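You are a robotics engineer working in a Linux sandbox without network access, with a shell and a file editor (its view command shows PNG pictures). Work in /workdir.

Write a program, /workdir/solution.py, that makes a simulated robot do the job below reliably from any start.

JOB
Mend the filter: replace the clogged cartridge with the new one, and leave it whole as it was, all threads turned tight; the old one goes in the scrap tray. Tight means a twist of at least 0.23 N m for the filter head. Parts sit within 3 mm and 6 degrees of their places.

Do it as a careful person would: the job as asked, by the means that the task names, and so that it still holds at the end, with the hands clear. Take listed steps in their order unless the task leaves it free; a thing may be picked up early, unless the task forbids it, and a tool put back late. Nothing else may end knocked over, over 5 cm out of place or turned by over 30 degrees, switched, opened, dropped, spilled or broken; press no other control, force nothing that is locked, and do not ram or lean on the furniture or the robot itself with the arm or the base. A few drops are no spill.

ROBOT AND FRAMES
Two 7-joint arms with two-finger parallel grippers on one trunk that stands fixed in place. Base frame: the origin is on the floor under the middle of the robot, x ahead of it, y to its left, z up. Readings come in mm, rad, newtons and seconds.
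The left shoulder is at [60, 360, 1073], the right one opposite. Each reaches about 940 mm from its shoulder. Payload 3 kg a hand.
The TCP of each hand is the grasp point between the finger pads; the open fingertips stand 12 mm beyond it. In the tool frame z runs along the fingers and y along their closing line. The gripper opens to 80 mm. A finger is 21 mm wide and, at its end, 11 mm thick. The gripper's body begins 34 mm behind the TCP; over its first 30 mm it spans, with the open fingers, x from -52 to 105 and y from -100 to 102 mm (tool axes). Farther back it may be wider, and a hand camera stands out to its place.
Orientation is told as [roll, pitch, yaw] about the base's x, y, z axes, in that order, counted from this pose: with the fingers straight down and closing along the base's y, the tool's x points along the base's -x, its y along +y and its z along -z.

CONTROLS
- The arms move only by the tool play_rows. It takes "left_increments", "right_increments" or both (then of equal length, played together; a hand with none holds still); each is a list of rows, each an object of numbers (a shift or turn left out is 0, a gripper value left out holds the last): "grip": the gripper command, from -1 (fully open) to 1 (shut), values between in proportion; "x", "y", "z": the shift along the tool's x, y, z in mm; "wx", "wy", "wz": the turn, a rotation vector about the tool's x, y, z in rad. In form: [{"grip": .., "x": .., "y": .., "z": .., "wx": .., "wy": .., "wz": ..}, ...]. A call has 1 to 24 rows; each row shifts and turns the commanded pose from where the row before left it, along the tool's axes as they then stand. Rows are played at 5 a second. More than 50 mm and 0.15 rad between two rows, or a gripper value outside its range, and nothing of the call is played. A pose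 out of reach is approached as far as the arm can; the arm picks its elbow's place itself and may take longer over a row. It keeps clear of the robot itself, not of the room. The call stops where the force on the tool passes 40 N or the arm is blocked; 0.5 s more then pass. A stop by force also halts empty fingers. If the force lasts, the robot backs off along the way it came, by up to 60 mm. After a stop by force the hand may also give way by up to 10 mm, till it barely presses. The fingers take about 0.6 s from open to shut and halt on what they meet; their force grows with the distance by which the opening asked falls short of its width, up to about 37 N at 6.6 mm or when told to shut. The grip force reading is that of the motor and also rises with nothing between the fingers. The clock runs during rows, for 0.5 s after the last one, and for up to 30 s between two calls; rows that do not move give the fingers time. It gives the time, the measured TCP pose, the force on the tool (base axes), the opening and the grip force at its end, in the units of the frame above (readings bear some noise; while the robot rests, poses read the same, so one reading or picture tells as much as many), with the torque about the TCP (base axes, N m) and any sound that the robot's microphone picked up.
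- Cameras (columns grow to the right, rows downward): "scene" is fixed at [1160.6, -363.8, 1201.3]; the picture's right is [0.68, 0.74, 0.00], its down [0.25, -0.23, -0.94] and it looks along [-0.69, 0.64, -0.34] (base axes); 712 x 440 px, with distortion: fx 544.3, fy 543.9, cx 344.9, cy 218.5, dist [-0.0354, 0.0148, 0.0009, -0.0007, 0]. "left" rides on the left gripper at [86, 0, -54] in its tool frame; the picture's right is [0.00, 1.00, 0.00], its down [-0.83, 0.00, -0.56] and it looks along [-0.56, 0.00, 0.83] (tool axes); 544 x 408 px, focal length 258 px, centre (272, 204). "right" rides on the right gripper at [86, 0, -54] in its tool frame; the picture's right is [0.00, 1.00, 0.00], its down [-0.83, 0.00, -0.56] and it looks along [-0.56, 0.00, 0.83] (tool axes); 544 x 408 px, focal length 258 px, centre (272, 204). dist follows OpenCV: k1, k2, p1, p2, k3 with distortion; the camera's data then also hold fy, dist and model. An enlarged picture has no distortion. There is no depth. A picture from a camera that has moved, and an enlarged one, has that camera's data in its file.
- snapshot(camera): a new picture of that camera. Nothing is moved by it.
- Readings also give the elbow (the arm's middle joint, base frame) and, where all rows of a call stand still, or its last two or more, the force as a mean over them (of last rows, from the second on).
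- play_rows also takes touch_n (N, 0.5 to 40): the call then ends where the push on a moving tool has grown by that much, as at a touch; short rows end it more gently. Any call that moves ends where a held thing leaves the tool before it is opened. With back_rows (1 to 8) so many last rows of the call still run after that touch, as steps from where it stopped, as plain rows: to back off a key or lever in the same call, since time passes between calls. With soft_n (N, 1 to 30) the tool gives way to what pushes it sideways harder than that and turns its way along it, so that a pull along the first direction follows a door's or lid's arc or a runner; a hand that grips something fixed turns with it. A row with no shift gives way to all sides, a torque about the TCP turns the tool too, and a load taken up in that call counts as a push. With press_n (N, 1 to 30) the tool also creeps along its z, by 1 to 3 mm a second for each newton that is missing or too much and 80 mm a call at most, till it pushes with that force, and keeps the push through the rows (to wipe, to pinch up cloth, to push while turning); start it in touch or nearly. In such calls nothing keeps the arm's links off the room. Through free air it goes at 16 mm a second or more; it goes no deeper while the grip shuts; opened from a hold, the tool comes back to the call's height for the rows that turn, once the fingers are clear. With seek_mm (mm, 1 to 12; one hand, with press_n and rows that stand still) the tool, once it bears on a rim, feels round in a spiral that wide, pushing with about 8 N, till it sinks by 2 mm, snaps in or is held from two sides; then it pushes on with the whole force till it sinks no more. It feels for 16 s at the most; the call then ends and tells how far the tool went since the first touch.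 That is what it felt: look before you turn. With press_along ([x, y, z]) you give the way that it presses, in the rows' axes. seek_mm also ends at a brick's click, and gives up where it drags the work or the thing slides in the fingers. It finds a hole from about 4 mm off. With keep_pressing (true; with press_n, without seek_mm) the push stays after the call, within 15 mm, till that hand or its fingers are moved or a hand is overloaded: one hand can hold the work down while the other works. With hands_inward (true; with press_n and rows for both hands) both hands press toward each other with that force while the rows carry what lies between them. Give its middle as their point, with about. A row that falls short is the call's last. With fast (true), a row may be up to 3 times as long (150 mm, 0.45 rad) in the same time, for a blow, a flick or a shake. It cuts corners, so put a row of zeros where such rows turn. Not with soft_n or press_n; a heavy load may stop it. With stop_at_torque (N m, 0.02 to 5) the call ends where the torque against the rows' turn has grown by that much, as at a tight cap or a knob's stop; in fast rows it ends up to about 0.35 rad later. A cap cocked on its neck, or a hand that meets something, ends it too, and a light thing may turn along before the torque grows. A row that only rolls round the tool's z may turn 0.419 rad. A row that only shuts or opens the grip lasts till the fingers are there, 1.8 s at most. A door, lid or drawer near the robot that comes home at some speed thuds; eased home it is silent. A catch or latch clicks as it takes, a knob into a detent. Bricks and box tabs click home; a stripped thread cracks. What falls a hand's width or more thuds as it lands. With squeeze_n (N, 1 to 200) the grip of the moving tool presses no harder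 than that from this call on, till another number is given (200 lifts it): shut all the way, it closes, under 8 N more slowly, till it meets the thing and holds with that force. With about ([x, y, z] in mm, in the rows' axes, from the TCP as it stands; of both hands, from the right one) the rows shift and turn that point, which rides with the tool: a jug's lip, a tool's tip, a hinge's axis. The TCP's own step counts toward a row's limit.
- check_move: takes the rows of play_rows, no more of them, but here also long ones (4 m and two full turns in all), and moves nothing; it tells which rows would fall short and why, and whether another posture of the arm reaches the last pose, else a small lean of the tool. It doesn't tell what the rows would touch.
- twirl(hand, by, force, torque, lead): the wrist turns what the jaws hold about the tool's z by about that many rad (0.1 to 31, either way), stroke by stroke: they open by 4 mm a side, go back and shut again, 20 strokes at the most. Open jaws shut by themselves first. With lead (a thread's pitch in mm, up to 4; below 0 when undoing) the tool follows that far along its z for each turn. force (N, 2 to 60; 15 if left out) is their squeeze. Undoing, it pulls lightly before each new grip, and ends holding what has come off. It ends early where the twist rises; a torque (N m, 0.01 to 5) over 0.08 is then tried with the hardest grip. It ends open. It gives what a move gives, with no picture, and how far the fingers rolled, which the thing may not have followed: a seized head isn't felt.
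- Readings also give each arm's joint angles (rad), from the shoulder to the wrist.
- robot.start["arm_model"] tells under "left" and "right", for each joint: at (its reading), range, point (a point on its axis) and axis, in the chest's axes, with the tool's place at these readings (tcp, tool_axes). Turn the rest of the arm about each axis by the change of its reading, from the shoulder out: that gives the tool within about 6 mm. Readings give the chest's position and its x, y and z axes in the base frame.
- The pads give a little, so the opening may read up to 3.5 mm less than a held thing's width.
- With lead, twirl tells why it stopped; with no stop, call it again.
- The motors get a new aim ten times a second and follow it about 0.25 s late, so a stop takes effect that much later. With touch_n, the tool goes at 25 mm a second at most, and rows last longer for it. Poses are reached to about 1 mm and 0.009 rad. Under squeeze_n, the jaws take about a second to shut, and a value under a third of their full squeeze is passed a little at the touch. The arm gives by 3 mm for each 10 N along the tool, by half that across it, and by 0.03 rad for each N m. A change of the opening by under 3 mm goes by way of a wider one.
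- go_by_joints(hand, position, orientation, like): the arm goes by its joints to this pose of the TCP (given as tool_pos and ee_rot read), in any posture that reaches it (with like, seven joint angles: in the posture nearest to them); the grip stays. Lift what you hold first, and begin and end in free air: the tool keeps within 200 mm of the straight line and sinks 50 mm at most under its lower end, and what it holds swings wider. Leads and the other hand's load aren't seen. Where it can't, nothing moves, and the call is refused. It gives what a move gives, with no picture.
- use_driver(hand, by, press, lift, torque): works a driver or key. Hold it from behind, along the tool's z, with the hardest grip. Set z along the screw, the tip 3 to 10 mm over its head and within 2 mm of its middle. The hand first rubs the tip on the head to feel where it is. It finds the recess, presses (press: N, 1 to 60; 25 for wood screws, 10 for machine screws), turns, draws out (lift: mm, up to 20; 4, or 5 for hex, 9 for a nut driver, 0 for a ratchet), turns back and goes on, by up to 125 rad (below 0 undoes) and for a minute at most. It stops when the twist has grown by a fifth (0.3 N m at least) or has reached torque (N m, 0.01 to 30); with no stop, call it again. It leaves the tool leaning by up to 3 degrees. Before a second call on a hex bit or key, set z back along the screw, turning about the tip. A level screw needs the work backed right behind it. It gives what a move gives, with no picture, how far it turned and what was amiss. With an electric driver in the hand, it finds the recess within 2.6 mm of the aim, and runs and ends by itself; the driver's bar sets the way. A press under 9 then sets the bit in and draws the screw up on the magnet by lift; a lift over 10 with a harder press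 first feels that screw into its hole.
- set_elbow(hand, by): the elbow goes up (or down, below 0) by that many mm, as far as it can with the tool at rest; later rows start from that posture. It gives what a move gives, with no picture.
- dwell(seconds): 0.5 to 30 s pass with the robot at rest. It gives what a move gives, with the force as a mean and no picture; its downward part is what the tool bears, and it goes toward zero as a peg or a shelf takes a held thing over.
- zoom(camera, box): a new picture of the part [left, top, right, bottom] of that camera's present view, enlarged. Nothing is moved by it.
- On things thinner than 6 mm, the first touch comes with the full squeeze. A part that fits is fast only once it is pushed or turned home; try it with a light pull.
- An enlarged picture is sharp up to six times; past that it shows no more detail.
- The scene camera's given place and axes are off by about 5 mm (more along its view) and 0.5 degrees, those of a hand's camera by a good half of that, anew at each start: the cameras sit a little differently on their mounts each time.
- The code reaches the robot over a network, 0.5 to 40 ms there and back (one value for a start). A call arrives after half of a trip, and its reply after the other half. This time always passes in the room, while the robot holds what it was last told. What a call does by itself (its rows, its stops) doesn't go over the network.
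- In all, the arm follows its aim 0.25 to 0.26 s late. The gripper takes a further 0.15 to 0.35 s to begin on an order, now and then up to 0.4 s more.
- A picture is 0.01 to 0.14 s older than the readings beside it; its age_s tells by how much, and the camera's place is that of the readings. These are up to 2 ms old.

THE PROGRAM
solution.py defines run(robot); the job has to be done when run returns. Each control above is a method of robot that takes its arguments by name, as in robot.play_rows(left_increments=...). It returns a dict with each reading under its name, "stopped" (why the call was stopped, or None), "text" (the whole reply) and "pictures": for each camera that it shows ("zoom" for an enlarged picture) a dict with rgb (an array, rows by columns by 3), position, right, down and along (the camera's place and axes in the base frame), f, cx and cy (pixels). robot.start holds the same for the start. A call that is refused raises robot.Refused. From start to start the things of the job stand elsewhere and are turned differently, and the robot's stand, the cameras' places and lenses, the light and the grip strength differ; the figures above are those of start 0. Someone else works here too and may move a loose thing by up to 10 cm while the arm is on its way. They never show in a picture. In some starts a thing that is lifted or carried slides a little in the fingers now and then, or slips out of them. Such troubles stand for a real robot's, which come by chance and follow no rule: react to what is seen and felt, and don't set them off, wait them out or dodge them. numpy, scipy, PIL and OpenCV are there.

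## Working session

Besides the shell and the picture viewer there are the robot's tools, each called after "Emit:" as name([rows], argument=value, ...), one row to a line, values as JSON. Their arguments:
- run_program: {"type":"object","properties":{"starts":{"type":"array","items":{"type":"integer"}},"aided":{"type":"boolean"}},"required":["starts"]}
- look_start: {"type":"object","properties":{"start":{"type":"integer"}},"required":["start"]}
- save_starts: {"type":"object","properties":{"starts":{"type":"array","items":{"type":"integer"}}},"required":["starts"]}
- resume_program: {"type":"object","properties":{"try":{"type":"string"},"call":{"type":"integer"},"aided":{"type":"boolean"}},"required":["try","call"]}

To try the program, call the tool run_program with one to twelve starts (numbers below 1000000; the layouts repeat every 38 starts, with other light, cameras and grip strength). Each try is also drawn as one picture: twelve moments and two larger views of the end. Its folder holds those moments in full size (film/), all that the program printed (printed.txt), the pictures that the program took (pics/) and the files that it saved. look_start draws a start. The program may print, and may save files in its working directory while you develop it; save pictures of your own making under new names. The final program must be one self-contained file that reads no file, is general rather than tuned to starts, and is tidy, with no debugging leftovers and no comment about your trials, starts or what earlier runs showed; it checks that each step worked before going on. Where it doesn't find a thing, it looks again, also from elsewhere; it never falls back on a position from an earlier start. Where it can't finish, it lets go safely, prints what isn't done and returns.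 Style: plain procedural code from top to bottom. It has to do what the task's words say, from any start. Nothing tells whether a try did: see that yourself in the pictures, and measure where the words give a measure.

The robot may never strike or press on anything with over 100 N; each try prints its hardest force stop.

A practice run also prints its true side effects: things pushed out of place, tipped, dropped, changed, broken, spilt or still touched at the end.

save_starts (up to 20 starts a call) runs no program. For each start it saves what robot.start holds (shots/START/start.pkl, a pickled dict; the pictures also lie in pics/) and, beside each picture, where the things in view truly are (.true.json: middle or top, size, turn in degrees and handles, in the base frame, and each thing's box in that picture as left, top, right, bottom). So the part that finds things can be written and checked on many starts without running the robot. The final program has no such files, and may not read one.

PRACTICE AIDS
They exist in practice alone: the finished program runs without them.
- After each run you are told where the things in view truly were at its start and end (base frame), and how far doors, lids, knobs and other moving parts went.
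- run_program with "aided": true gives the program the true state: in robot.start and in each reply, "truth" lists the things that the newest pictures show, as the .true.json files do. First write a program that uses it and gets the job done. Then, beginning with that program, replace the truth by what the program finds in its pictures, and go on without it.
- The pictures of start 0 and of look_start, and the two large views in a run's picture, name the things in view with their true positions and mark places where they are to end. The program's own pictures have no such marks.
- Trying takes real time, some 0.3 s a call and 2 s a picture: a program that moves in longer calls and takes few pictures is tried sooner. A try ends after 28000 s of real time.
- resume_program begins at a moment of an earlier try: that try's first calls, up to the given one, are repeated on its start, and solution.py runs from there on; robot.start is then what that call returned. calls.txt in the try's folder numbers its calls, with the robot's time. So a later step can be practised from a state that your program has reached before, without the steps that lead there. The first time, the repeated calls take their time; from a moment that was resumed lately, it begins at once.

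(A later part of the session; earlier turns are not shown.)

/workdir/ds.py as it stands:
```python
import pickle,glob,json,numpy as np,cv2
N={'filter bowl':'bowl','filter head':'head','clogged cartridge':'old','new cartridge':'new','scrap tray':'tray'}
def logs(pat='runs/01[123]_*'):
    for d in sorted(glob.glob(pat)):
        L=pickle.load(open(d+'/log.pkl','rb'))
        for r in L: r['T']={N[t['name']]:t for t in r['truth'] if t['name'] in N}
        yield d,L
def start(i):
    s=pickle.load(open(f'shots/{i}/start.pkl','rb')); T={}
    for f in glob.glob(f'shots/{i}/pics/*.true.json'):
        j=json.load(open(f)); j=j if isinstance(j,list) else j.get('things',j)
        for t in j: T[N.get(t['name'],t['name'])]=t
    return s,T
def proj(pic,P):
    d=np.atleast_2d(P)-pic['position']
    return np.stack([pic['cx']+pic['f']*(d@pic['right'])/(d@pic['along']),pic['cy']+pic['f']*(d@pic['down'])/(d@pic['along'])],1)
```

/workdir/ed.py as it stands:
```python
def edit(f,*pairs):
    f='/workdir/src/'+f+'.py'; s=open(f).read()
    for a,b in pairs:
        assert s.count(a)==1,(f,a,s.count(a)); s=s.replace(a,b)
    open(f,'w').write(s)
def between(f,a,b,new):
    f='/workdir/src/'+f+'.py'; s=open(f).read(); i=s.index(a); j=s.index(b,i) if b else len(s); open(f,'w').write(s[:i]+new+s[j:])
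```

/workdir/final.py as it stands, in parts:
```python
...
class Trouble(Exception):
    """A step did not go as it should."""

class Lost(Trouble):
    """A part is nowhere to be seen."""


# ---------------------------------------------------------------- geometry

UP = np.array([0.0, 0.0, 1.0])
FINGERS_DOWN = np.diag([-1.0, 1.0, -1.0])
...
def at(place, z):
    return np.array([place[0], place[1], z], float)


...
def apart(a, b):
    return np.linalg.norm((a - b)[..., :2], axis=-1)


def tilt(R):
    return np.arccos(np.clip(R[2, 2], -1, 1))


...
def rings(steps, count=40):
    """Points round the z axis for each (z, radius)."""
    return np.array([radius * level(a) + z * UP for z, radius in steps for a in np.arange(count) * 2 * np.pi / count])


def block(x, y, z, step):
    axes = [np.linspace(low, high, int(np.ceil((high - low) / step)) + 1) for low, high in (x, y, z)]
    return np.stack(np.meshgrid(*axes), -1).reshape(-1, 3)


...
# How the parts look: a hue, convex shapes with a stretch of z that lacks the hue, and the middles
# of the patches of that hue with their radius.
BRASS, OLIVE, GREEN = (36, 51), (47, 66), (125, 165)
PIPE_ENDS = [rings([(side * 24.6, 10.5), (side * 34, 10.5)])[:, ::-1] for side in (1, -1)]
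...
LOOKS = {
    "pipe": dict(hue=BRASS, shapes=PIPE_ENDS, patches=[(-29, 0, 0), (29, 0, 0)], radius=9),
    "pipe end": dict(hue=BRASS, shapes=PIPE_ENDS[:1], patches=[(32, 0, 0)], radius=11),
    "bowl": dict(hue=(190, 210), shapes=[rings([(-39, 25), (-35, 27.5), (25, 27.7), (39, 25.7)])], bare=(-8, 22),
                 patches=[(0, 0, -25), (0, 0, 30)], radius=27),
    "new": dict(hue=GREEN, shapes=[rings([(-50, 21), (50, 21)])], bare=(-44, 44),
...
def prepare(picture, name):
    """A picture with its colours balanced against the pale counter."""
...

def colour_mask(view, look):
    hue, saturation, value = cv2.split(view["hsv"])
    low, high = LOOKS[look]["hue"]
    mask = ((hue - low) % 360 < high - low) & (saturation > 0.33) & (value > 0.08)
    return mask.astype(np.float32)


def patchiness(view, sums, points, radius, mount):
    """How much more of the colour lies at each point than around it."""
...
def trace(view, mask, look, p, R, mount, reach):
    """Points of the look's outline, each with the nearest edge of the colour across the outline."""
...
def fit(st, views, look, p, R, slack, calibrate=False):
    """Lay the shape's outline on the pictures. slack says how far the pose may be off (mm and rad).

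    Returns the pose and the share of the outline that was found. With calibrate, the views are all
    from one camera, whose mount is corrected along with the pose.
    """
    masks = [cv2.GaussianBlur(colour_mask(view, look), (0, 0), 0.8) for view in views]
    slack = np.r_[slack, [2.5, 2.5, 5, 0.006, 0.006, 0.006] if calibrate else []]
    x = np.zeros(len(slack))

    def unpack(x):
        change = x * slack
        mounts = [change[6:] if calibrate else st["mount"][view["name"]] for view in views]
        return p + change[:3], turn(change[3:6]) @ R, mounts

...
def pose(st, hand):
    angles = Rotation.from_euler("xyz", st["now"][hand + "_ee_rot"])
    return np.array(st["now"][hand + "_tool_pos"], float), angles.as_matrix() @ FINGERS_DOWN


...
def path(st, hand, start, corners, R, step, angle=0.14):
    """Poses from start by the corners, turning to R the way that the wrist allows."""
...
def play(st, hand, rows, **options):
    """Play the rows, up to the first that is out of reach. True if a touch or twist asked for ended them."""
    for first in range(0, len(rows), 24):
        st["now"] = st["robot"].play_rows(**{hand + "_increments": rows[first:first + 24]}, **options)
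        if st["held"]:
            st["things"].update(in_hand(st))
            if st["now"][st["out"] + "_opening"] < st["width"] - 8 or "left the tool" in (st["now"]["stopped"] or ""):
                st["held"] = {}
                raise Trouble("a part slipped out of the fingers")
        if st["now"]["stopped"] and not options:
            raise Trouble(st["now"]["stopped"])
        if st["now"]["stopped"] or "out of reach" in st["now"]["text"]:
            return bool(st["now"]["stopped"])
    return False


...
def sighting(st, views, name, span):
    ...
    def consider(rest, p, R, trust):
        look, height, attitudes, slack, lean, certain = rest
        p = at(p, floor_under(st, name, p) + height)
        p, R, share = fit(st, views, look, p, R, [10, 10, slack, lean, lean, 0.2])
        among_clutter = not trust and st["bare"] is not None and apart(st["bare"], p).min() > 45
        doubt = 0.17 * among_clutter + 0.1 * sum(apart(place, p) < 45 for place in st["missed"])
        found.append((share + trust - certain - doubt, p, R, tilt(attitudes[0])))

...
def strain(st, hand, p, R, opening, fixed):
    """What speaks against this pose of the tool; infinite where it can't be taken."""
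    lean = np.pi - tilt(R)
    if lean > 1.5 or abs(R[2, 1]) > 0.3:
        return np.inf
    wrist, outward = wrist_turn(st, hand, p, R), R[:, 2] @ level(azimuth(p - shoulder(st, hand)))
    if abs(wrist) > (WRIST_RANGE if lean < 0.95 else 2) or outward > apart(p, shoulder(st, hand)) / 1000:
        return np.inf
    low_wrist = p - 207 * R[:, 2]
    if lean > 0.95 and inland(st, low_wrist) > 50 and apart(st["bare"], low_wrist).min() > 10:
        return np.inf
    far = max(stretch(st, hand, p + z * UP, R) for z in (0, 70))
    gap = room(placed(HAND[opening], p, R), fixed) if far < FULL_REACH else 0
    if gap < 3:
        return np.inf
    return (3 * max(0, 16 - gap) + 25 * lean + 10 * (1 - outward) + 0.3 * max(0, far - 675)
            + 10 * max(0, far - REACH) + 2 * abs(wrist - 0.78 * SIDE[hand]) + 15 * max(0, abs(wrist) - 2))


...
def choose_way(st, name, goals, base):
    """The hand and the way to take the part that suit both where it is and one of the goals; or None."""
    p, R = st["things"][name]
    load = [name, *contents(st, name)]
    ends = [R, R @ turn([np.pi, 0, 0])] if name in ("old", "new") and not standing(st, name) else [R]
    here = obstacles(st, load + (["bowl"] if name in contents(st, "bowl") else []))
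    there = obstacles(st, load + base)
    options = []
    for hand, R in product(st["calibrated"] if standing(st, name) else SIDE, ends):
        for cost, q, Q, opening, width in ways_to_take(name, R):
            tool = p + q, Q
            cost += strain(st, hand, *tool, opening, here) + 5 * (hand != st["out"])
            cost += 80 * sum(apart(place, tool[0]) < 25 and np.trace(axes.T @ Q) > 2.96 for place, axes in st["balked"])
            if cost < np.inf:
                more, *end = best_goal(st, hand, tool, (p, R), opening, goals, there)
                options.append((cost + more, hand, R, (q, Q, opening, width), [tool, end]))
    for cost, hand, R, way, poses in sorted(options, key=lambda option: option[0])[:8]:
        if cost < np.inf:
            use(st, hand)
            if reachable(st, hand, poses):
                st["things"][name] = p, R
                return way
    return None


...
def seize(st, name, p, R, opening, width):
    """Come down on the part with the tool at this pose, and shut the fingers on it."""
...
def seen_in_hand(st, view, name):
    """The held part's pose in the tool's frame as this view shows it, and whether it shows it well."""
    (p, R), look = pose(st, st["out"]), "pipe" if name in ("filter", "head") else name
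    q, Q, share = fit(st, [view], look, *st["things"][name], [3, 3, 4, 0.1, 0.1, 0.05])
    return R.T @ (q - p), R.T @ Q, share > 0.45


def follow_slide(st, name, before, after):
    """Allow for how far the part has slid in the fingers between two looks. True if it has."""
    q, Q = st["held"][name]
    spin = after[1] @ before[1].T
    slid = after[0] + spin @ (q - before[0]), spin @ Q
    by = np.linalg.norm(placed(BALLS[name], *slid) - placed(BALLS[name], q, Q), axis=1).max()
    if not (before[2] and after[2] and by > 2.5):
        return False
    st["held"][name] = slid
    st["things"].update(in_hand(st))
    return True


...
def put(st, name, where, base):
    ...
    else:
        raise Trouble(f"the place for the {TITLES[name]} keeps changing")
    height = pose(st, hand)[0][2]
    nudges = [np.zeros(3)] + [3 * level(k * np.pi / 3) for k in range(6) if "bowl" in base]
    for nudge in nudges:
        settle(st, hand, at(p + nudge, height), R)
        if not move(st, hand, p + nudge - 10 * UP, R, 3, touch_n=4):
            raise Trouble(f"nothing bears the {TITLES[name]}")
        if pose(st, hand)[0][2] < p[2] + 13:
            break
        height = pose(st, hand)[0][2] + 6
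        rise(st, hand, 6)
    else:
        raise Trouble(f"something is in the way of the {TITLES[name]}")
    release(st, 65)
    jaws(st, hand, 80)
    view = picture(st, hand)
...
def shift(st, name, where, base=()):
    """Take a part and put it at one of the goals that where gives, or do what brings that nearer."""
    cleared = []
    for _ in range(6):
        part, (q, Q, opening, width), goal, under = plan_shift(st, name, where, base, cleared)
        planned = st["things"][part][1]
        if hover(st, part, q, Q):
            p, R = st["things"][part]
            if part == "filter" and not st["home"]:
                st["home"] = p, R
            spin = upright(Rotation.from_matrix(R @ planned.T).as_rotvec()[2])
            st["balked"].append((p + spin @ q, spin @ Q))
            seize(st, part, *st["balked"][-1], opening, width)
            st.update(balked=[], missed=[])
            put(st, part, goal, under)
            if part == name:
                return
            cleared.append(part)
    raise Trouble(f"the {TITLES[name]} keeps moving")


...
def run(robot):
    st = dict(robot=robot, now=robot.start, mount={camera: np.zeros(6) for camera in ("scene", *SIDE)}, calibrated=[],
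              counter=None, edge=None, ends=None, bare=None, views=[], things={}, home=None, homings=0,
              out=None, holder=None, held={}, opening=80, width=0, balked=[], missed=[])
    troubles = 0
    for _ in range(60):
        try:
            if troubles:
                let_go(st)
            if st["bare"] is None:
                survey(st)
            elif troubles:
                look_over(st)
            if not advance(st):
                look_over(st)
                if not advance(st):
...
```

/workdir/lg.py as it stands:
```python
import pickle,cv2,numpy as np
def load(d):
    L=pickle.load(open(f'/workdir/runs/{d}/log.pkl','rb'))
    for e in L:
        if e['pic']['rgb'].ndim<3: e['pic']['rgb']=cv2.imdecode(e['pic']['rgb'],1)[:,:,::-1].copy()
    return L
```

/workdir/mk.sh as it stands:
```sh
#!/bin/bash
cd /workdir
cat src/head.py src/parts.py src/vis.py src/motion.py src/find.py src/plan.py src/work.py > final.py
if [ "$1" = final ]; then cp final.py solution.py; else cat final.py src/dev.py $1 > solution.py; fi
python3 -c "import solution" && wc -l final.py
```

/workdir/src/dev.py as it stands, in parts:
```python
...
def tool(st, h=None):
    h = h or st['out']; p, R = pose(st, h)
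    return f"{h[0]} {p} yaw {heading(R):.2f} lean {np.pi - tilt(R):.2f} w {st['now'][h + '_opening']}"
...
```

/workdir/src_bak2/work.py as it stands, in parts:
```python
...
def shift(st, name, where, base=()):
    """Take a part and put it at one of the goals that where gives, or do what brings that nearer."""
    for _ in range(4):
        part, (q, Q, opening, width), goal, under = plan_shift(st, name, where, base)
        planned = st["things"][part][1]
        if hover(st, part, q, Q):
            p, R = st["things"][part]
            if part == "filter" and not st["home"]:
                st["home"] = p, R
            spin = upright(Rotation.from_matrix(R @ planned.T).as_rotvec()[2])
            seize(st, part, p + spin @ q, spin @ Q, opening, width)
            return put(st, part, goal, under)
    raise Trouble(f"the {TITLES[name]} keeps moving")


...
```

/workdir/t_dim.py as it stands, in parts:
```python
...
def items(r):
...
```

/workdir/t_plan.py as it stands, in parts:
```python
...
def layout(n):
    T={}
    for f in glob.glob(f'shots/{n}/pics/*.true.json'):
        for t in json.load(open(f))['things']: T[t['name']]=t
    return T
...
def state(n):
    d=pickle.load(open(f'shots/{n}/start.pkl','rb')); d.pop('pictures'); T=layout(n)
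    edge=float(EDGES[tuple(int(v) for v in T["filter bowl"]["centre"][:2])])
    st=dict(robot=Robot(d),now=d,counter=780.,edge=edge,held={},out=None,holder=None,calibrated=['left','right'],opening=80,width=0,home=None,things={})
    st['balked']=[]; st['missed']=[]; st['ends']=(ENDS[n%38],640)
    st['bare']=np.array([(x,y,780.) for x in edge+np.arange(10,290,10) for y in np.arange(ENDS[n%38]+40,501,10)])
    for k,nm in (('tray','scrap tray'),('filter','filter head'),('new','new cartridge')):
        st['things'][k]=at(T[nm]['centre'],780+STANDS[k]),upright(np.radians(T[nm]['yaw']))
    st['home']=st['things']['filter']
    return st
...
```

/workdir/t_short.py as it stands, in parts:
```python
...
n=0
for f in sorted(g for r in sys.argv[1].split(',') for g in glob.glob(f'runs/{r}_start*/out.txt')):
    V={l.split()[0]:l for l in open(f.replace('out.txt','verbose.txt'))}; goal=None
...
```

```bash
cd /workdir && grep -H "slide" runs/0{29,3[0-9],40}_*/out.txt | grep -E "SLID|<<<<" | sed 's/runs\///; s/\/out.txt//' | cut -c1-190 | tail -70
```

```text
032_start74: 544.8   slide #55 new [ 578.1 -127.2  927. ] err [ 0.1 -0.2 -0. ] tilt 1/0 True True [ 1.1 -0.2  5.4] [-0.2  1.1 -0.1] SLID
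033_start101:  80.4   slide #11 filter [681.6 -69.5 938.3] err [0.8 0.1 1.3] dyaw -0.3 tilt 1/2 True True [-0.9  0.   0.3] [-0.2 -1.1 -0.1] SLID
033_start109:  78.2   slide #11 filter [ 630.4 -131.5  913.1] err [ 0.4 -3.4  0.2] dyaw 0.3 tilt 2/1 True True [-0.8 -0.1  1.2] [-0.  -2.2 -0.5] SLID
033_start109: 269.3  slide #20 head [695.2 -43.  854.7] err [-0.1 -2.8  0.7] dyaw -0.1 tilt 3/1 True True [-3.5  0.4 -0.8] [ 0.6  3.1 -0. ] SLID
033_start109: 652.1   slide #43 filter [771.8 206.3 919.6] err [-0.3  1.3  2.7] dyaw -0.6 tilt 3/0 True True [ 1.6  0.4 -1.8] [0.1 2.5 0.6] SLID
033_start110: 555.3   slide #57 head [727.7 -71.5 954.8] err [-0.1  1.7 -0.2] dyaw 0.1 tilt 2/0 True True [-2.7 -0.3 -0. ] [-0.   1.8  0.2] SLID
033_start76: 333.9   slide #26 old [706.6 -18.1 879.8] err [-0.4 -1.1 -1.2] tilt 4/0 True True [ 0.4 -0.4  0.6] [ 0.4  3.7 -0.1] SLID
033_start76: 430.4   slide #36 head [628.3 132.7 956. ] err [-1.5  1.3  0. ] dyaw 0.2 tilt 1/0 True True [-3.1  0.1 -0. ] [-0.2  1.3 -0.2] SLID
033_start80: 484.1   slide #55 old [554.1  87.4 870.6] err [ 0.1  0.4 -0.4] tilt 3/0 True True [-0.1  0.6  7.4] [ 0.2  3.  -0. ] SLID
033_start87: 401.7   slide #33 old [759.7  67.3 879.9] err [-0.3  0.3 21.9] tilt 0/1 <<<< False True [6.2 1.  4.6] [-1.3 10.   0.6] 
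033_start87: 412.2   slide #37 old [786.7 -36.1 855.8] err [-6.3 -2.1 23.8] tilt 4/8 <<<< True True [-0.9  1.4 -2.6] [-2.9  2.6  0.8] SLID
033_start99:  81.8   slide #11 filter [ 632.2 -103.5  916.8] err [-0.  -2.  -0.2] dyaw -0.2 tilt 2/0 True True [-3.2 -0.6  0.4] [0.7 1.4 0.2] SLID
033_start99: 364.8   slide #30 new [ 633.4 -101.1  932.6] err [-0.6 -2.1 -1.4] tilt 1/0 True True [ 0.5 -1.8  1. ] [-0.9 -0.2  0.1] SLID
033_start99: 656.2   slide #43 filter [671.5 265.7 915.1] err [0.6 3.  1.1] dyaw 0.2 tilt 2/1 True True [ 3.9  0.  -1.1] [-0.5 -1.5 -0.1] SLID
034_start114: 420.4   slide #37 head [631.2 133.1 954.5] err [-0.6  1.2  0.6] dyaw -0.3 tilt 2/0 True True [-3.  -0.2 -0.3] [-0.4  1.9  0.2] SLID
034_start115: 331.1   slide #25 old [ 775.9 -108.1  860.6] err [-1.1 -0.1 -0.4] tilt 3/0 True True [0.9 0.2 0.3] [-0.7  2.9 -0. ] SLID
034_start118:  83.7   slide #11 filter [528.6 -99.9 920. ] err [ 0.4 -0.3 -0. ] dyaw -0.3 tilt 1/0 True True [-0.9 -0.1  0.1] [-0.1 -1.   0.4] SLID
034_start118: 686.2   slide #43 filter [725.4 118.4 916.4] err [-0.5 -2.  -0.5] dyaw -0.2 tilt 4/1 True True [ 0.5 -0.6  2.4] [0.2 4.5 0.9] SLID
034_start119: 500.0   slide #44 head [ 766.2 -191.3  808.2] err [ 6.4 -0.8 -2.2] dyaw -7.7 tilt 132/108 <<<< False True [ 3.  -0.7  3.5] [-4.2  0.2  2.4] 
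034_start119: 547.9   slide #49 head [ 698.  -192.5  862.7] err [ 2.3 -0.3  1. ] dyaw -1.6 tilt 27/29 True True [-1.6  0.2  3.4] [0.1 0.4 0.7] SLID
034_start120: 724.1   slide #55 filter [597.5 245.2 916.9] err [-1.  -0.3  1.9] dyaw -0.0 tilt 2/0 True True [-0.1  0.4  0.5] [-0.4  1.6 -0.4] SLID
034_start121: 279.9  slide #20 head [786.8 180.7 853.7] err [1.9 1.8 0.7] dyaw -0.3 tilt 1/2 True True [ 1.7  1.5 -0.8] [-0.1  0.7  0. ] SLID
034_start122: 285.1  slide #21 head [716.3  50.2 850.3] err [ 0.9 -0.2 -0.7] dyaw -0.0 tilt 1/3 True True [-0.   0.1  2.1] [0.3 1.2 0. ] SLID
034_start122: 338.5   slide #26 old [659.8 -65.2 879.4] err [-0.2 -0.2  5.4] tilt 0/0 <<<< False True [ 0.7 -0.   5.4] [-0.5  1.5  0.3] 
034_start122: 375.1   slide #31 new [583.3 149.8 929.7] err [-0.7 -1.2  0.7] tilt 2/1 True True [ 0.9 -0.1  2.6] [ 0.4  1.3 -0.1] SLID
034_start123:  88.5   slide #12 filter [679.9  41.7 916.9] err [ 0.2 -0.2 -1.1] dyaw 0.4 tilt 1/0 True True [-0.9 -0.   1.3] [-0.1 -0.8  0. ] SLID
034_start123: 703.0   slide #44 filter [752.3 152.5 917.5] err [-2.1 -0.7  1.5] dyaw -0.7 tilt 1/0 True True [ 1.3  0.1 -0.8] [0.2 0.9 0.2] SLID
036_start1008: 410.1   slide #35 head [581.9 151.  956.6] err [-1.5  1.2  0.6] dyaw -0.4 tilt 1/0 True True [ 2.1  0.5 -0.7] [ 0.   0.9 -0.3] SLID
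036_start1011: 284.9  slide #22 head [ 773.6 -108.3  851.9] err [-1.4  0.4 -0.1] dyaw 0.5 tilt 1/2 True True [-0.7  0.5  2.3] [ 0.1  0.8 -0. ] SLID
036_start1011: 406.3   slide #42 new [631.6 149.9 928.3] err [ 1.6  0.9 -3.7] tilt 1/0 <<<< True True [-0.1  0.8  3.4] [ 0.2 -0.5  0.1] SLID
036_start141: 322.8   slide #25 old [697.7  22.7 964.9] err [ 0.7 -0.3 -0.1] tilt 4/0 True True [-0.3 -0.6  0.4] [1.4 4.4 0.6] SLID
036_start142: 748.3   slide #53 filter [783.1  92.1 917.8] err [-1.  -2.6  0.8] dyaw -1.6 tilt 2/0 True True [-0.4 -0.5 -0.4] [-0.2 -1.4  1.2] SLID
036_start143: 453.3   slide #47 bowl [531.   41.1 832.5] err [ 0.  -0.9  0.5] tilt 2/2 True True [-1.2 -0.4  2.5] [ 1.3 -0.4  0.4] SLID
036_start143:1621.0   slide #260 new [531.1  87.8 932.4] err [-0.9 -1.2  0.4] tilt 3/0 True True [ 1.4 -0.4 -0.2] [0.5 2.5 0. ] SLID
036_start145: 286.7  slide #21 head [734.4   0.6 847.1] err [-3.1 -2.7 -0.9] dyaw -0.0 tilt 2/5 <<<< True True [0.5 0.5 4.8] [ 0.3  1.7 -0.2] SLID
036_start145: 339.2   slide #26 old [ 657.2 -114.2  879.6] err [-2.8 -1.2  0.6] tilt 1/0 True True [ 2.1  0.2 -0. ] [ 0.2  1.2 -0. ] SLID
036_start145: 741.2   slide #55 filter [690.9 125.7 915.2] err [-1.8 -0.3  0.3] dyaw 1.8 tilt 3/0 True True [-0.   0.9  1.9] [-0.1  3.  -2.4] SLID
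036_start146: 410.1   slide #35 head [630.8 169.9 953.6] err [ 2.1 -1.5  2.7] dyaw 0.1 tilt 2/4 True True [ 1.8 -0.4  1.6] [ 0.5 -1.4  0.2] SLID
036_start146: 724.6   slide #52 filter [736.4 239.8 918. ] err [-1.6 -4.2  3. ] dyaw 3.3 tilt 0/4 <<<< True True [-0.1  1.1  1.5] [ 0.2 -0.7  0.6] 
036_start146: 757.9   slide #57 filter [691.1 167.3 917.8] err [ 2.1  0.9 -0.2] dyaw -0.3 tilt 2/0 True True [ 2.2 -0.3  0.3] [ 1.4 -0.1 -0.3] SLID
037_start143: 328.9   slide #25 old [ 628.3 -147.9  879.3] err [-1.7 -0.9  0.3] tilt 3/0 True True [ 1.4  0.  -0. ] [-0.1  2.6 -0.2] SLID
037_start147: 321.8   slide #25 old [654.2 -14.1 900.2] err [ 1.2 -0.1 -0.8] tilt 10/11 True True [-6.8  1.3 -1.5] [-2.1 -8.5 -0.5] SLID
037_start148: 405.9   slide #44 bowl [743.2 -30.3 831.1] err [-0.8 -0.3 -2.9] tilt 2/0 True True [-0.4  0.2  4.5] [-0.2 -1.6 -0.1] SLID
037_start149:  75.9   slide #11 filter [630.3  38.1 918.3] err [-0.  -1.7  3.4] dyaw -3.4 tilt 2/0 True True [ 0.2 -1.8 -1.1] [ 0.5 -1.6  3.5] SLID
037_start149: 271.1  slide #20 head [683.4 130.3 853.5] err [-1.7 -0.7  8.5] dyaw -0.6 tilt 0/1 <<<< True True [ 0.5 -0.2 -0.8] [ 0.6 -0.1 -0.1] 
037_start149: 684.0   slide #52 filter [780.4 -36.4 914.6] err [-3.3  1.3 -0.3] dyaw -1.5 tilt 6/0 True True [ 1.2 -1.1  2.7] [-0.2  5.9  1.1] SLID
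037_start150: 399.5   slide #41 new [580.4 189.2 928.7] err [ 0.4  0.2 -3.3] tilt 1/0 True True [ 0.3 -0.2  2.9] [ 0.3  0.5 -0. ] SLID
037_start150: 447.9   slide #46 head [578.3 189.7 952.7] err [0.3 1.8 0.7] dyaw -0.7 tilt 0/5 True True [0.2 0.  3. ] [ 0.  -0.1  0.2] SLID
037_start152: 318.3   slide #26 old [708.   23.  955.7] err [-1.  -1.   0.7] tilt 3/0 True True [ 1.5 -0.5 -1. ] [ 1.   2.6 -0.9] SLID
037_start152: 365.2   slide #32 new [631.7 130.4 925.2] err [-0.3 -0.6 -0.8] tilt 1/0 True True [ 0.5 -0.8  5.6] [0.3 1.1 0.2] SLID
037_start153: 416.1   slide #44 old [ 778.1 -110.8  854.3] err [ 0.1 -0.8 -0.7] tilt 2/0 True True [ 0.7 -0.4  3.3] [-0.1  2.7  0.1] SLID
037_start153: 454.0   slide #49 new [633.2  39.7 931.8] err [-7.8  2.7 17.8] tilt 0/2 <<<< True False [4.7 1.3 2.4] [-0.4  0.6  0.4] 
037_start153: 498.9   slide #53 new [736.1  21.  849.6] err [-5.9 -4.  17.6] tilt 0/2 <<<< False False [3.8 0.5 2. ] [-0.5  3.7  0.3] 
037_start155: 367.0   slide #34 old [682.8 -87.8 858.9] err [-1.2  0.2  4.9] tilt 0/0 <<<< False True [2.4 0.2 5.3] [-0.1  2.4  0.2] 
037_start156: 475.9   slide #44 head [ 530.2 -101.   951.6] err [0.3 3.4 0.6] dyaw -0.1 tilt 1/5 True True [ 0.4 -0.2  2.7] [ 0.3  1.  -0.1] SLID
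038_start147: 324.7   slide #25 old [661.3 -11.5 891.1] err [ 1.3 -0.5  0.1] tilt 10/12 True True [-8.   0.9 -1.6] [-2.4 -9.6  0.2] SLID
039_start128: 369.0   slide #30 new [628.7  80.9 929.2] err [-1.3 -1.1 -1.8] tilt 3/0 True True [ 1.1 -1.   1.5] [-2.5 -1.2  0.6] SLID
039_start133: 406.0   slide #35 head [627.2 134.3 956. ] err [0.1 1.3 1. ] dyaw 0.1 tilt 0/0 True True [ 2.   0.2 -1.3] [0.2 0.6 0.2] SLID
039_start152: 281.4  slide #20 head [ 646.8 -130.2  851.5] err [-0.3 -1.5 -0.5] dyaw 0.1 tilt 1/4 True True [ 0.1 -0.4  2.2] [-0.1  0.7  0.3] SLID
039_start152: 373.3   slide #30 new [630.4 131.8 929.6] err [ 0.4 -0.2 -0.4] tilt 1/1 True True [ 1.4 -0.2  2.3] [ 0.4  0.8 -0.1] SLID
039_start186: 357.9   slide #30 new [732.4 -69.7 927.4] err [ 0.4  0.3 -4.6] tilt 1/0 <<<< True True [ 0.2 -0.2  4.8] [ 0.1 -1.2  0.1] SLID
040_start134: 177.4   slide #25 filter [593.3 229.7 963. ] err [-6.7 -1.2  3. ] dyaw -1.3 tilt 0/6 <<<< False False [ 0. -0.  0.] [-0. -0. -0.] 
040_start134: 484.5   slide #44 old [651.4  -8.3 879.4] err [ 0.4  0.7 -0.6] tilt 4/0 True True [-0.8  0.2  0.5] [-0.3  3.9  0.2] SLID
040_start134: 571.5   slide #54 head [576.  138.9 953.7] err [-3.   0.9 -0.3] dyaw 0.0 tilt 0/8 True True [0.1 0.  3.6] [ 0.1 -0.2  0.1] SLID
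040_start137: 383.3   slide #30 new [635.  -99.7 930.8] err [ 0.  -0.7 18.8] tilt 0/1 <<<< True False [ 4.9  0.2 -4.2] [-2.7 11.5  0.7] 
040_start137: 438.8   slide #35 new [675.4 180.1 846.4] err [-21.6   7.1  13.4] tilt 0/28 <<<< False False [ 3.4 -0.2  8. ] [0.  1.6 0. ] 
040_start137: 848.1   slide #85 new [785.9 140.3 839.1] err [ 0.9 -0.7 -0.9] tilt 0/0 True True [-1.   0.   5.8] [-0.4 -0.3 -0. ] SLID
040_start137:1330.0   slide #145 new [784.8 140.8 843.3] err [ 0.8 -0.2  0.3] tilt 1/0 True True [0.2 0.1 3.4] [-0.5 -0.5  0. ] SLID
040_start137:1398.5   slide #155 new [ 630.7 -100.8  928.2] err [-0.3  1.2 -0.8] tilt 1/1 True True [1.1 0.5 3.2] [-0.7  0.4 -0. ] SLID
040_start162: 433.1   slide #38 head [684.8  36.3 955.9] err [ 1.2 -1.1  1. ] dyaw -4.3 tilt 2/0 True True [-0.1 -2.  -1. ] [-0.  -1.6  3.9] SLID
```

```bash
cd /workdir && cat > t_bowl.py <<'E'
import sys, glob, pickle, numpy as np, cv2, collections
import lg, final as F
from final import *
np.set_printoptions(precision=2,suppress=True,linewidth=200)
data=[]
for d in sorted(glob.glob('runs/03[4679]_*')+glob.glob('runs/04*_*')):
    try: L=pickle.load(open(d+'/log.pkl','rb'))
    except Exception: continue
    k=0
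    for n,e in enumerate(L):
        T={t['name']:t for t in e['truth'] or []}
        if 'filter bowl' not in T or T['filter bowl']['tilt']>2 or 'bowl' not in e['things'] or 'bowl' in e['held']: continue
        c=np.array(T['filter bowl']['centre'],float)
        if abs(c[2]-819)>1 or apart(c,e['things']['bowl'][0])>6: continue
        if 'filter head' in T and apart(np.array(T['filter head']['centre'],float),c)<20 and 'head' not in e['held']: continue
        if e['camera']!='scene' and apart(np.array(e['pic']['position']),c)>130: continue
        k+=1
        if k<=14: data.append((d[5:],n,e,c))
pickle.dump(data,open('v/bowl.pkl','wb')); print(len(data),collections.Counter((e['camera']=='scene',tuple(e['held']),e['caller'][-1]) for _,_,e,_ in data))
E
python3 t_bowl.py
```

```text
708 Counter({(True, (), 'hover'): 180, (False, ('head',), 'put'): 124, (False, (), 'close_look'): 84, (False, ('old',), 'put'): 76, (False, ('new',), 'put'): 75, (False, (), 'put'): 75, (False, (), 'look_from'): 45, (False, (), 'hover'): 16, (True, (), 'advance'): 15, (False, (), 'advance'): 11, (True, ('new',), 'follow_base'): 4, (True, (), 'follow_base'): 1, (True, ('new',), 'advance'): 1, (False, ('new',), 'advance'): 1})
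```

```bash
cd /workdir && cat > t_bowl2.py <<'E'
import sys, pickle, numpy as np, cv2, collections
import final as F
from final import *
np.set_printoptions(precision=2,suppress=True,linewidth=200)
data=pickle.load(open('v/bowl.pkl','rb')); R=collections.defaultdict(list); rng=np.random.default_rng(0)
for d,n,e,c in data:
    kind='scene' if e['camera']=='scene' else '+'.join(e['held']) or 'empty'
    if kind in('old',) : continue
    pic=dict(e['pic'],rgb=cv2.imdecode(e['pic']['rgb'],1)[:,:,::-1].copy()); v=prepare(pic,e['camera']); st=dict(mount=e['mount']); off=np.r_[rng.normal(0,1.5,2),0]
    for hi in map(int,sys.argv[1:]):
        LOOKS['bowl']['hue']=(190,hi)
        p,_,s=fit(st,[v],'bowl',at(c,e['counter']+39)+off,np.eye(3),[10,10,.1,.002,.002,.2]); R[kind,hi].append((apart(p,c),s,*(p-c)[:2]))
for k in sorted(R):
    a=np.array(R[k]); print(k,len(a),'err',np.percentile(a[:,0],[50,90,99,100]),'share',np.percentile(a[:,1],[0,2,10,50]),'bias',np.median(a[:,2:],0))
E
(python3 t_bowl2.py 210 212 > v/b1.txt & python3 t_bowl2.py 214 225 > v/b2.txt; wait); sort v/b1.txt v/b2.txt
```

```text
('empty', 210) 231 err [ 1.63  2.98  9.41 10.5 ] share [0.   0.   0.08 0.5 ] bias [-0.93 -0.16]
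('empty', 212) 231 err [ 1.6   2.91  8.97 10.48] share [0.   0.   0.09 0.51] bias [-0.97 -0.18]
('empty', 214) 231 err [ 1.59  2.88  8.85 10.48] share [0.   0.   0.09 0.52] bias [-0.98 -0.15]
('empty', 225) 231 err [ 1.58  2.88  8.79 10.51] share [0.   0.   0.09 0.52] bias [-0.96 -0.14]
('head', 210) 124 err [1.42 2.45 3.81 5.77] share [0.   0.   0.16 0.34] bias [-0.01 -0.28]
('head', 212) 124 err [1.35 2.52 3.39 3.48] share [0.   0.   0.16 0.37] bias [-0.03 -0.28]
('head', 214) 124 err [1.35 2.48 3.13 3.54] share [0.   0.   0.18 0.37] bias [-0.01 -0.26]
('head', 225) 124 err [1.34 2.45 3.13 3.55] share [0.   0.   0.18 0.37] bias [-0.01 -0.3 ]
('new', 210) 76 err [ 1.69  3.68 11.82 17.79] share [0.   0.   0.08 0.45] bias [-0.95 -0.  ]
('new', 212) 76 err [ 1.62  3.38 10.73 12.52] share [0.   0.   0.08 0.47] bias [-1.07  0.2 ]
('new', 214) 76 err [1.65 3.15 5.48 8.55] share [0.   0.   0.08 0.48] bias [-1.07  0.21]
('new', 225) 76 err [ 1.65  3.38  9.81 13.6 ] share [0.   0.   0.07 0.48] bias [-1.07  0.19]
('scene', 210) 201 err [ 4.    8.18 33.71 47.15] share [0.   0.18 0.38 0.67] bias [-2.32  1.03]
('scene', 212) 201 err [ 4.06  8.02 43.05 48.46] share [0.   0.19 0.39 0.68] bias [-2.27  1.04]
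('scene', 214) 201 err [ 4.06  8.69 43.05 48.46] share [0.   0.08 0.37 0.68] bias [-2.49  0.92]
('scene', 225) 201 err [ 4.06  8.17 43.05 48.46] share [0.   0.22 0.4  0.69] bias [-2.44  1.09]
```

```bash
cd /workdir && cat t_first.py; ls shots | wc -l; cat > t_first2.py <<'E'
import sys, glob, pickle, json, numpy as np
from final import *
np.set_printoptions(precision=2,suppress=True,linewidth=200)
st=dict(mount={k:np.zeros(6) for k in('left','right','scene')}); out={}
for d in sorted(glob.glob('shots/*')):
    S=pickle.load(open(d+'/start.pkl','rb')); T={t['name']:t for f in glob.glob(d+'/pics/*.true.json') for t in json.load(open(f))['things']}
    views=[prepare(s,c) for c,s in S['pictures'].items()]; c=np.array(T['filter bowl']['centre'],float)
    for hi in map(int,sys.argv[1:]):
        LOOKS['bowl']['hue']=(190,hi)
        radius=27; grid=block((250,1250),(-500,500),(0,0),radius/2.5); sums=[cv2.integral(colour_mask(v,'bowl')) for v in views]; good=bad=0
        for z in 777+np.arange(9,70,10):
            s=sum(np.sqrt(patchiness(v,m,grid+z*UP+np.array(p),radius,np.zeros(6))) for v,m in zip(views,sums) for p in LOOKS['bowl']['patches'])/2
            near=apart(grid,c); good=max(good,s[near<30].max()); bad=max(bad,s[near>90].max())
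        out.setdefault(hi,[]).append((good,bad))
for hi,a in out.items():
    a=np.array(a); print(hi,len(a),'good',np.percentile(a[:,0],[0,5,50]),'bad',np.percentile(a[:,1],[50,95,100]),'margin',np.sort(a[:,0]-a[:,1])[:6])
E
(python3 t_first2.py 210 212 > v/b1.txt & python3 t_first2.py 214 225 > v/b2.txt; wait); sort v/b1.txt v/b2.txt
```

```text
import final as F, ds, time, numpy as np, types
for i in range(0,38):
    s,T=ds.start(i); st=dict(robot=types.SimpleNamespace(start=s),mount={c:np.zeros(6) for c in('scene','left','right')},things={})
    t=time.time(); F.first_sight(st)
    e=[F.apart(st['things'][a][0],np.array(T[b]['centre'])) for a,b in(('filter','bowl'),('new','new'),('tray','tray')) if 'centre' in T[b]]
    print(i,st['counter'],np.round(e),round(time.time()-t,1),end=' | ')
38
210 38 good [1.04 1.06 1.25] bad [0.45 0.78 0.83] margin [0.37 0.43 0.47 0.47 0.5  0.52]
212 38 good [1.04 1.06 1.25] bad [1.   1.63 1.73] margin [-0.46 -0.45 -0.44 -0.39 -0.33 -0.32]
214 38 good [1.04 1.06 1.24] bad [1.59 1.87 1.97] margin [-0.75 -0.72 -0.64 -0.6  -0.6  -0.56]
225 38 good [1.03 1.06 1.24] bad [1.63 1.87 1.96] margin [-0.75 -0.72 -0.66 -0.64 -0.64 -0.62]
```

```bash
cd /workdir && ls runs/040_start137/pics | head -8; cat runs/040_start137/pics/000_left.json | head -c 600; cat > t_first3.py <<'E'
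import sys, glob, pickle, json, numpy as np, os
from PIL import Image
from final import *
import ds
np.set_printoptions(precision=2,suppress=True,linewidth=200)
C={}
for n in range(38):
    T={t['name']:t for f in glob.glob(f'shots/{n}/pics/*.true.json') for t in json.load(open(f))['things']}; C[n]=np.array(T['filter bowl']['centre'],float)
D={int(d.split('start')[1]):d for d in sorted(glob.glob('runs/*_start*')) if os.path.exists(d+'/pics/000_scene.png')}; out={}
for n,d in D.items():
    if n<38: continue
    views=[prepare(dict(json.load(open(f'{d}/pics/000_{c}.json')),rgb=np.array(Image.open(f'{d}/pics/000_{c}.png').convert('RGB'))),c) for c in('scene','left','right')]; c=C[n%38]
    for hi in map(float,sys.argv[1:]):
        LOOKS['bowl']['hue']=(190,hi)
        radius=27; grid=block((250,1250),(-500,500),(0,0),radius/2.5); sums=[cv2.integral(colour_mask(v,'bowl')) for v in views]; good=bad=0
        for z in 777+np.arange(9,70,10):
            s=sum(np.sqrt(patchiness(v,m,grid+z*UP+np.array(p),radius,np.zeros(6))) for v,m in zip(views,sums) for p in LOOKS['bowl']['patches'])/2
            near=apart(grid,c); good=max(good,s[near<30].max()); bad=max(bad,s[near>90].max())
        out.setdefault(hi,[]).append((good,bad))
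for hi,a in out.items():
    a=np.array(a); print(hi,len(a),'good',np.percentile(a[:,0],[0,5,50]),'bad',np.percentile(a[:,1],[50,95,100]),'margin',np.sort(a[:,0]-a[:,1])[:8])
E
(python3 t_first3.py 208 209 > v/b1.txt & python3 t_first3.py 210 211 > v/b2.txt; wait); sort v/b1.txt v/b2.txt
```

```text
000_left.json
000_left.png
000_right.json
000_right.png
000_scene.json
000_scene.png
006_left.json
006_left.png
{"position": [314.7, 390.8, 1162.3], "right": [-0.002, 1.0, -0.0002], "down": [0.8273, 0.0018, 0.5617], "along": [0.5617, 0.001, -0.8273], "f": 257.8, "cx": 272.0, "cy": 204.0, "age_s": 0.027}208.0 114 good [0.71 0.93 1.22] bad [0.45 0.74 0.84] margin [0.28 0.33 0.36 0.37 0.4  0.4  0.42 0.43]
209.0 114 good [0.77 1.03 1.25] bad [0.45 0.75 0.84] margin [0.27 0.38 0.4  0.41 0.43 0.44 0.45 0.47]
210.0 114 good [0.79 1.05 1.25] bad [0.45 0.77 0.84] margin [0.29 0.38 0.4  0.41 0.44 0.44 0.46 0.47]
211.0 114 good [0.79 1.05 1.26] bad [0.46 1.17 1.36] margin [-0.31 -0.08 -0.05  0.01  0.02  0.05  0.12  0.12]
```

```bash
cd /workdir && cat > t_slide.py <<'E'
import sys, glob, pickle, numpy as np, cv2, collections
import final as F
from final import *
np.set_printoptions(precision=1,suppress=True,linewidth=200)
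N={'old':'clogged cartridge','new':'new cartridge','head':'filter head','filter':'filter head'}; R=collections.defaultdict(list)
D=sorted(glob.glob('runs/03[34679]_*')+glob.glob('runs/04*_*'))[int(sys.argv[1])::2]
for d in D:
    if '036_start143' in d: continue
    try: L=pickle.load(open(d+'/log.pkl','rb'))
    except Exception: continue
    for n,e in enumerate(L):
        T={t['name']:t for t in e['truth'] or []}
        if len(e['held'])!=1 or e['caller'][-1]!='put' or e['camera']=='scene': continue
        name=next(iter(e['held']))
        if N.get(name) not in T: continue
        c=np.array(T[N[name]]['centre'],float); look='pipe' if name in('head','filter') else name
        v=prepare(dict(e['pic'],rgb=cv2.imdecode(e['pic']['rgb'],1)[:,:,::-1].copy()),e['camera']); st=dict(mount=e['mount']); q,Q=e['things'][name]; out=[]
        for drop in (0,9,18):
            p,P,s=fit(st,[v],look,q-drop*UP,Q,[3,3,4,.1,.1,.05]); out.append((np.linalg.norm(p-22*P[:,2]*(look=='pipe')-c),s))
        R[name].append((d[5:],n,np.linalg.norm(q-22*Q[:,2]*(look=='pipe')-c),np.array(out),tilt(Q)))
pickle.dump(R,open(f'v/slide{sys.argv[1]}.pkl','wb'))
E
python3 t_slide.py 0 & python3 t_slide.py 1; wait; cat > t_slide2.py <<'E'
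import pickle,numpy as np
np.set_printoptions(precision=2,suppress=True,linewidth=200)
A,B=[pickle.load(open(f'v/slide{k}.pkl','rb')) for k in(0,1)]
for name in A:
    rows=A[name]+B[name]; O=np.array([r[3] for r in rows])
    for pen in (9,0,.05,.1):
        k=(O[...,1]-pen*np.array([0,1,1])).argmax(1); e=O[np.arange(len(O)),k]; ok=e[:,1]>.45
        print(name,len(rows),'pen',pen,'ok',ok.mean().round(2),'err',np.percentile(e[ok,0],[50,90,99,100]),'switched',(k>0).sum())
    for r in rows:
        if r[2]>7 or r[3][:,1].argmax()>0 and r[3][r[3][:,1].argmax(),0]>5: print('   ',r[0],r[1],round(r[2],1),round(r[4],1),r[3].ravel())
E
python3 t_slide2.py
```

```text
filter 321 pen 9 ok 0.98 err [1.94 3.01 4.46 5.65] switched 0
filter 321 pen 0 ok 0.99 err [ 1.92  3.01 11.8  15.56] switched 43
filter 321 pen 0.05 ok 0.99 err [ 1.94  3.05  5.55 15.56] switched 6
filter 321 pen 0.1 ok 0.98 err [ 1.94  3.02  5.01 15.56] switched 2
    040_start134 25 7.4 0.0 [ 7.44  0.    9.07  0.   16.47  0.  ]
    036_start1008 11 2.6 0.0 [ 2.41  0.45  4.29  0.3  15.26  0.6 ]
    036_start1008 42 2.4 0.0 [ 2.08  0.45  1.92  0.44 15.56  0.57]
    036_start146 57 0.3 0.0 [5.65 0.93 5.56 0.93 5.49 0.94]
    037_start151 11 2.5 0.0 [ 2.31  0.47 13.    0.48 13.58  0.47]
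    037_start151 42 2.6 0.0 [ 2.64  0.45 13.34  0.51 13.83  0.5 ]
head 298 pen 9 ok 1.0 err [2.   3.09 4.01 5.92] switched 0
head 298 pen 0 ok 1.0 err [ 1.93  3.08  4.48 14.07] switched 49
head 298 pen 0.05 ok 1.0 err [ 2.    3.15  4.48 14.07] switched 3
head 298 pen 0.1 ok 1.0 err [ 2.    3.11  4.06 12.94] switched 1
    039_start152 34 2.2 0.0 [ 2.36  0.47 14.07  0.55 16.88  0.4 ]
    034_start119 43 6.5 2.3 [ 4.21  0.42  7.06  0.44 14.75  0.3 ]
    034_start119 44 6.8 2.3 [5.92 0.57 8.35 0.66 9.06 0.56]
    036_start146 35 5.0 0.0 [ 2.24  0.51  2.46  0.51 12.94  1.  ]
    037_start149 19 9.2 0.0 [3.69 0.74 2.28 0.74 1.98 0.74]
    037_start149 20 8.7 0.0 [4.05 0.8  2.41 0.79 1.82 0.8 ]
old 245 pen 9 ok 0.89 err [ 1.25  2.38 19.22 24.92] switched 0
old 245 pen 0 ok 0.89 err [1.26 2.32 3.27 5.44] switched 45
old 245 pen 0.05 ok 0.89 err [1.25 2.31 3.17 3.47] switched 3
old 245 pen 0.1 ok 0.89 err [1.25 2.31 3.17 3.47] switched 3
    033_start80 55 7.1 0.0 [0.75 0.97 0.76 0.97 0.81 0.97]
    033_start87 33 21.9 0.0 [23.26  0.51  2.27  1.    2.19  1.  ]
    033_start87 36 21.6 0.0 [22.22  0.62  1.7   1.    1.63  1.  ]
    033_start87 37 22.1 0.0 [24.92  0.51  1.89  0.95  1.83  0.95]
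    033_start88 26 0.8 0.0 [2.95 0.79 3.76 0.79 5.44 0.82]
new 194 pen 9 ok 0.97 err [ 2.07  4.82  9.9  11.3 ] switched 0
new 194 pen 0 ok 0.99 err [ 1.98  6.84 10.54 12.57] switched 61
new 194 pen 0.05 ok 0.99 err [ 2.08  6.71  9.84 11.3 ] switched 9
new 194 pen 0.1 ok 0.99 err [ 2.07  4.45  9.84 11.3 ] switched 5
    036_start1011 41 0.7 0.0 [5.64 0.58 8.73 0.66 9.34 0.66]
    037_start148 29 0.4 0.0 [1.75 0.62 6.82 0.67 7.48 0.66]
    033_start99 29 0.6 0.0 [8.37 0.61 9.02 0.6  9.73 0.62]
    033_start99 30 0.7 0.0 [ 9.7   0.56 10.41  0.58 11.24  0.55]
    034_start119 66 0.6 0.0 [ 9.34  0.53 10.    0.52 10.47  0.53]
    036_start146 29 0.9 0.0 [ 8.85  0.58  9.58  0.55 10.36  0.59]
    037_start149 29 1.7 0.0 [11.3   0.49 12.06  0.52 12.57  0.52]
    037_start153 49 19.6 0.0 [17.83  0.3   4.07  0.79  4.22  0.76]
    037_start153 52 19.0 0.0 [19.04  0.   11.19  0.03  6.62  0.45]
    037_start153 53 19.0 0.0 [16.89  0.26  3.22  0.85  4.2   0.81]
    037_start157 30 1.3 0.0 [7.84 0.6  8.57 0.63 9.43 0.59]
    037_start157 31 1.3 0.0 [8.43 0.61 3.85 0.49 9.07 0.62]
    039_start148 29 0.4 0.0 [2.19 0.62 8.56 0.63 8.46 0.64]
    039_start186 29 0.4 0.0 [3.14 0.55 8.9  0.61 9.39 0.59]
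    040_start137 29 0.6 0.0 [7.98 0.62 8.63 0.63 8.8  0.64]
    040_start137 30 18.8 0.0 [14.72  0.31  1.36  0.92  1.3   0.91]
    040_start137 34 19.3 0.0 [19.31  0.    1.9   0.55  1.37  0.57]
    040_start137 35 26.4 0.0 [24.58  0.22 23.11  0.28 21.23  0.29]
```

```bash
cd /workdir && grep -n "colour_mask\|balked" src/{parts,vis,find,plan,work,motion}.py | cut -c1-170; python3 - <<'E'
from ed import *
edit('head',('''class Lost(Trouble):
    """A part is nowhere to be seen."""
''','''class Lost(Trouble):
    """A part is nowhere to be seen."""


class Slip(Trouble):
    """A part has left the fingers."""
'''))
edit('motion',('raise Trouble("a part slipped out of the fingers")','raise Slip("a part slipped out of the fingers")'))
edit('parts',
('''# of the patches of that hue with their radius.
''','''# of the patches of that hue with their radius. The bowl's blue is close to the cloth's: it is
# searched for by a narrow range of hue, and outlined by one with some to spare.
'''),
('''    "bowl": dict(hue=(190, 210), shapes=[rings([(-39, 25), (-35, 27.5), (25, 27.7), (39, 25.7)])], bare=(-8, 22),
                 patches=[(0, 0, -25), (0, 0, 30)], radius=27),''',
'''    "bowl": dict(hue=(190, 209), spare=5, shapes=[rings([(-39, 25), (-35, 27.5), (25, 27.7), (39, 25.7)])],
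                 bare=(-8, 22), patches=[(0, 0, -25), (0, 0, 30)], radius=27),'''))
edit('vis',
('def colour_mask(view, look):','def colour_mask(view, look, spare=0):'),
('(hue - low) % 360 < high - low)','(hue - low) % 360 < high + spare - low)'),
('cv2.GaussianBlur(colour_mask(view, look), (0, 0), 0.8)','cv2.GaussianBlur(colour_mask(view, look, LOOKS[look].get("spare", 0)), (0, 0), 0.8)'))
edit('find',
('''        found.append((share + trust - certain - doubt, p, R, tilt(attitudes[0])))''',
 '''        found.append((share + trust * (apart(p, last_p) < 15) - certain - doubt, p, R, tilt(attitudes[0])))'''))
edit('plan',
('''    return (3 * max(0, 16 - gap) + 25 * lean''','''    balked = sum(max(0, np.trace(axes.T @ R) - 2.4) for place, axes in st["balked"] if apart(place, p) < 30)
    return (130 * balked + 3 * max(0, 16 - gap) + 25 * lean'''),
('''            cost += 80 * sum(apart(place, tool[0]) < 25 and np.trace(axes.T @ Q) > 2.96 for place, axes in st["balked"])
''',''),
('''    """What speaks against this pose of the tool; infinite where it can't be taken."""''',
 '''    """What speaks against this pose of the tool, or one like it that went wrong; infinite where it can't be taken."""'''))
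edit('work',
('''    (p, R), look = pose(st, st["out"]), "pipe" if name in ("filter", "head") else name
    q, Q, share = fit(st, [view], look, *st["things"][name], [3, 3, 4, 0.1, 0.1, 0.05])
    return R.T @ (q - p), R.T @ Q, share > 0.45
''','''    (p, R), (q, Q) = pose(st, st["out"]), st["things"][name]
    look = "pipe" if name in ("filter", "head") else name
    # A cartridge may have slid right down to the fingertips.
    fits = {drop: fit(st, [view], look, q - drop * UP, Q, [3, 3, 4, 0.1, 0.1, 0.05])
            for drop in ((0, 15) if name in ("old", "new") else (0,))}
    q, Q, share = fits[max(fits, key=lambda drop: fits[drop][2] - drop / 100)]
    return R.T @ (q - p), R.T @ Q, share > 0.45
'''),
('''    if not (before[2] and after[2] and by > 2.5):
        return False
''','''    if after[2] and np.linalg.norm(after[0] - q) > 14:
        slid = after[:2]
    elif not (before[2] and after[2] and by > 2.5):
        return False
'''),
('''        if pose(st, hand)[0][2] < p[2] + 13:''','''        if pose(st, hand)[0][2] < p[2] + (24 if name in ("old", "new") else 13):'''),
('''            st["balked"].append((p + spin @ q, spin @ Q))
            seize(st, part, *st["balked"][-1], opening, width)
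            st.update(balked=[], missed=[])
''','''            seize(st, part, p + spin @ q, spin @ Q, opening, width)
            st["missed"] = []
'''),
('''            troubles = 0
        except (Trouble, robot.Refused) as trouble:
            print("Trouble:", trouble)
''','''            troubles, st["balked"] = 0, []
        except (Trouble, robot.Refused) as trouble:
            print("Trouble:", trouble)
            if st["out"] and not isinstance(trouble, Slip):
                st["balked"].append(pose(st, st["out"]))
'''))
E
./mk.sh; awk 'length>120' final.py
```

```text
src/vis.py:31:def colour_mask(view, look):
src/vis.py:56:    sums = [cv2.integral(colour_mask(view, look)) for view in views]
src/vis.py:113:    masks = [cv2.GaussianBlur(colour_mask(view, look), (0, 0), 0.8) for view in views]
src/find.py:42:             + colour_mask(view, "bowl") * (name == "filter") for view in views]
src/plan.py:165:            cost += 80 * sum(apart(place, tool[0]) < 25 and np.trace(axes.T @ Q) > 2.96 for place, axes in st["balked"])
src/work.py:169:            st["balked"].append((p + spin @ q, spin @ Q))
src/work.py:170:            seize(st, part, *st["balked"][-1], opening, width)
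src/work.py:171:            st.update(balked=[], missed=[])
src/work.py:438:              out=None, holder=None, held={}, opening=80, width=0, balked=[], missed=[])
1486 final.py
```

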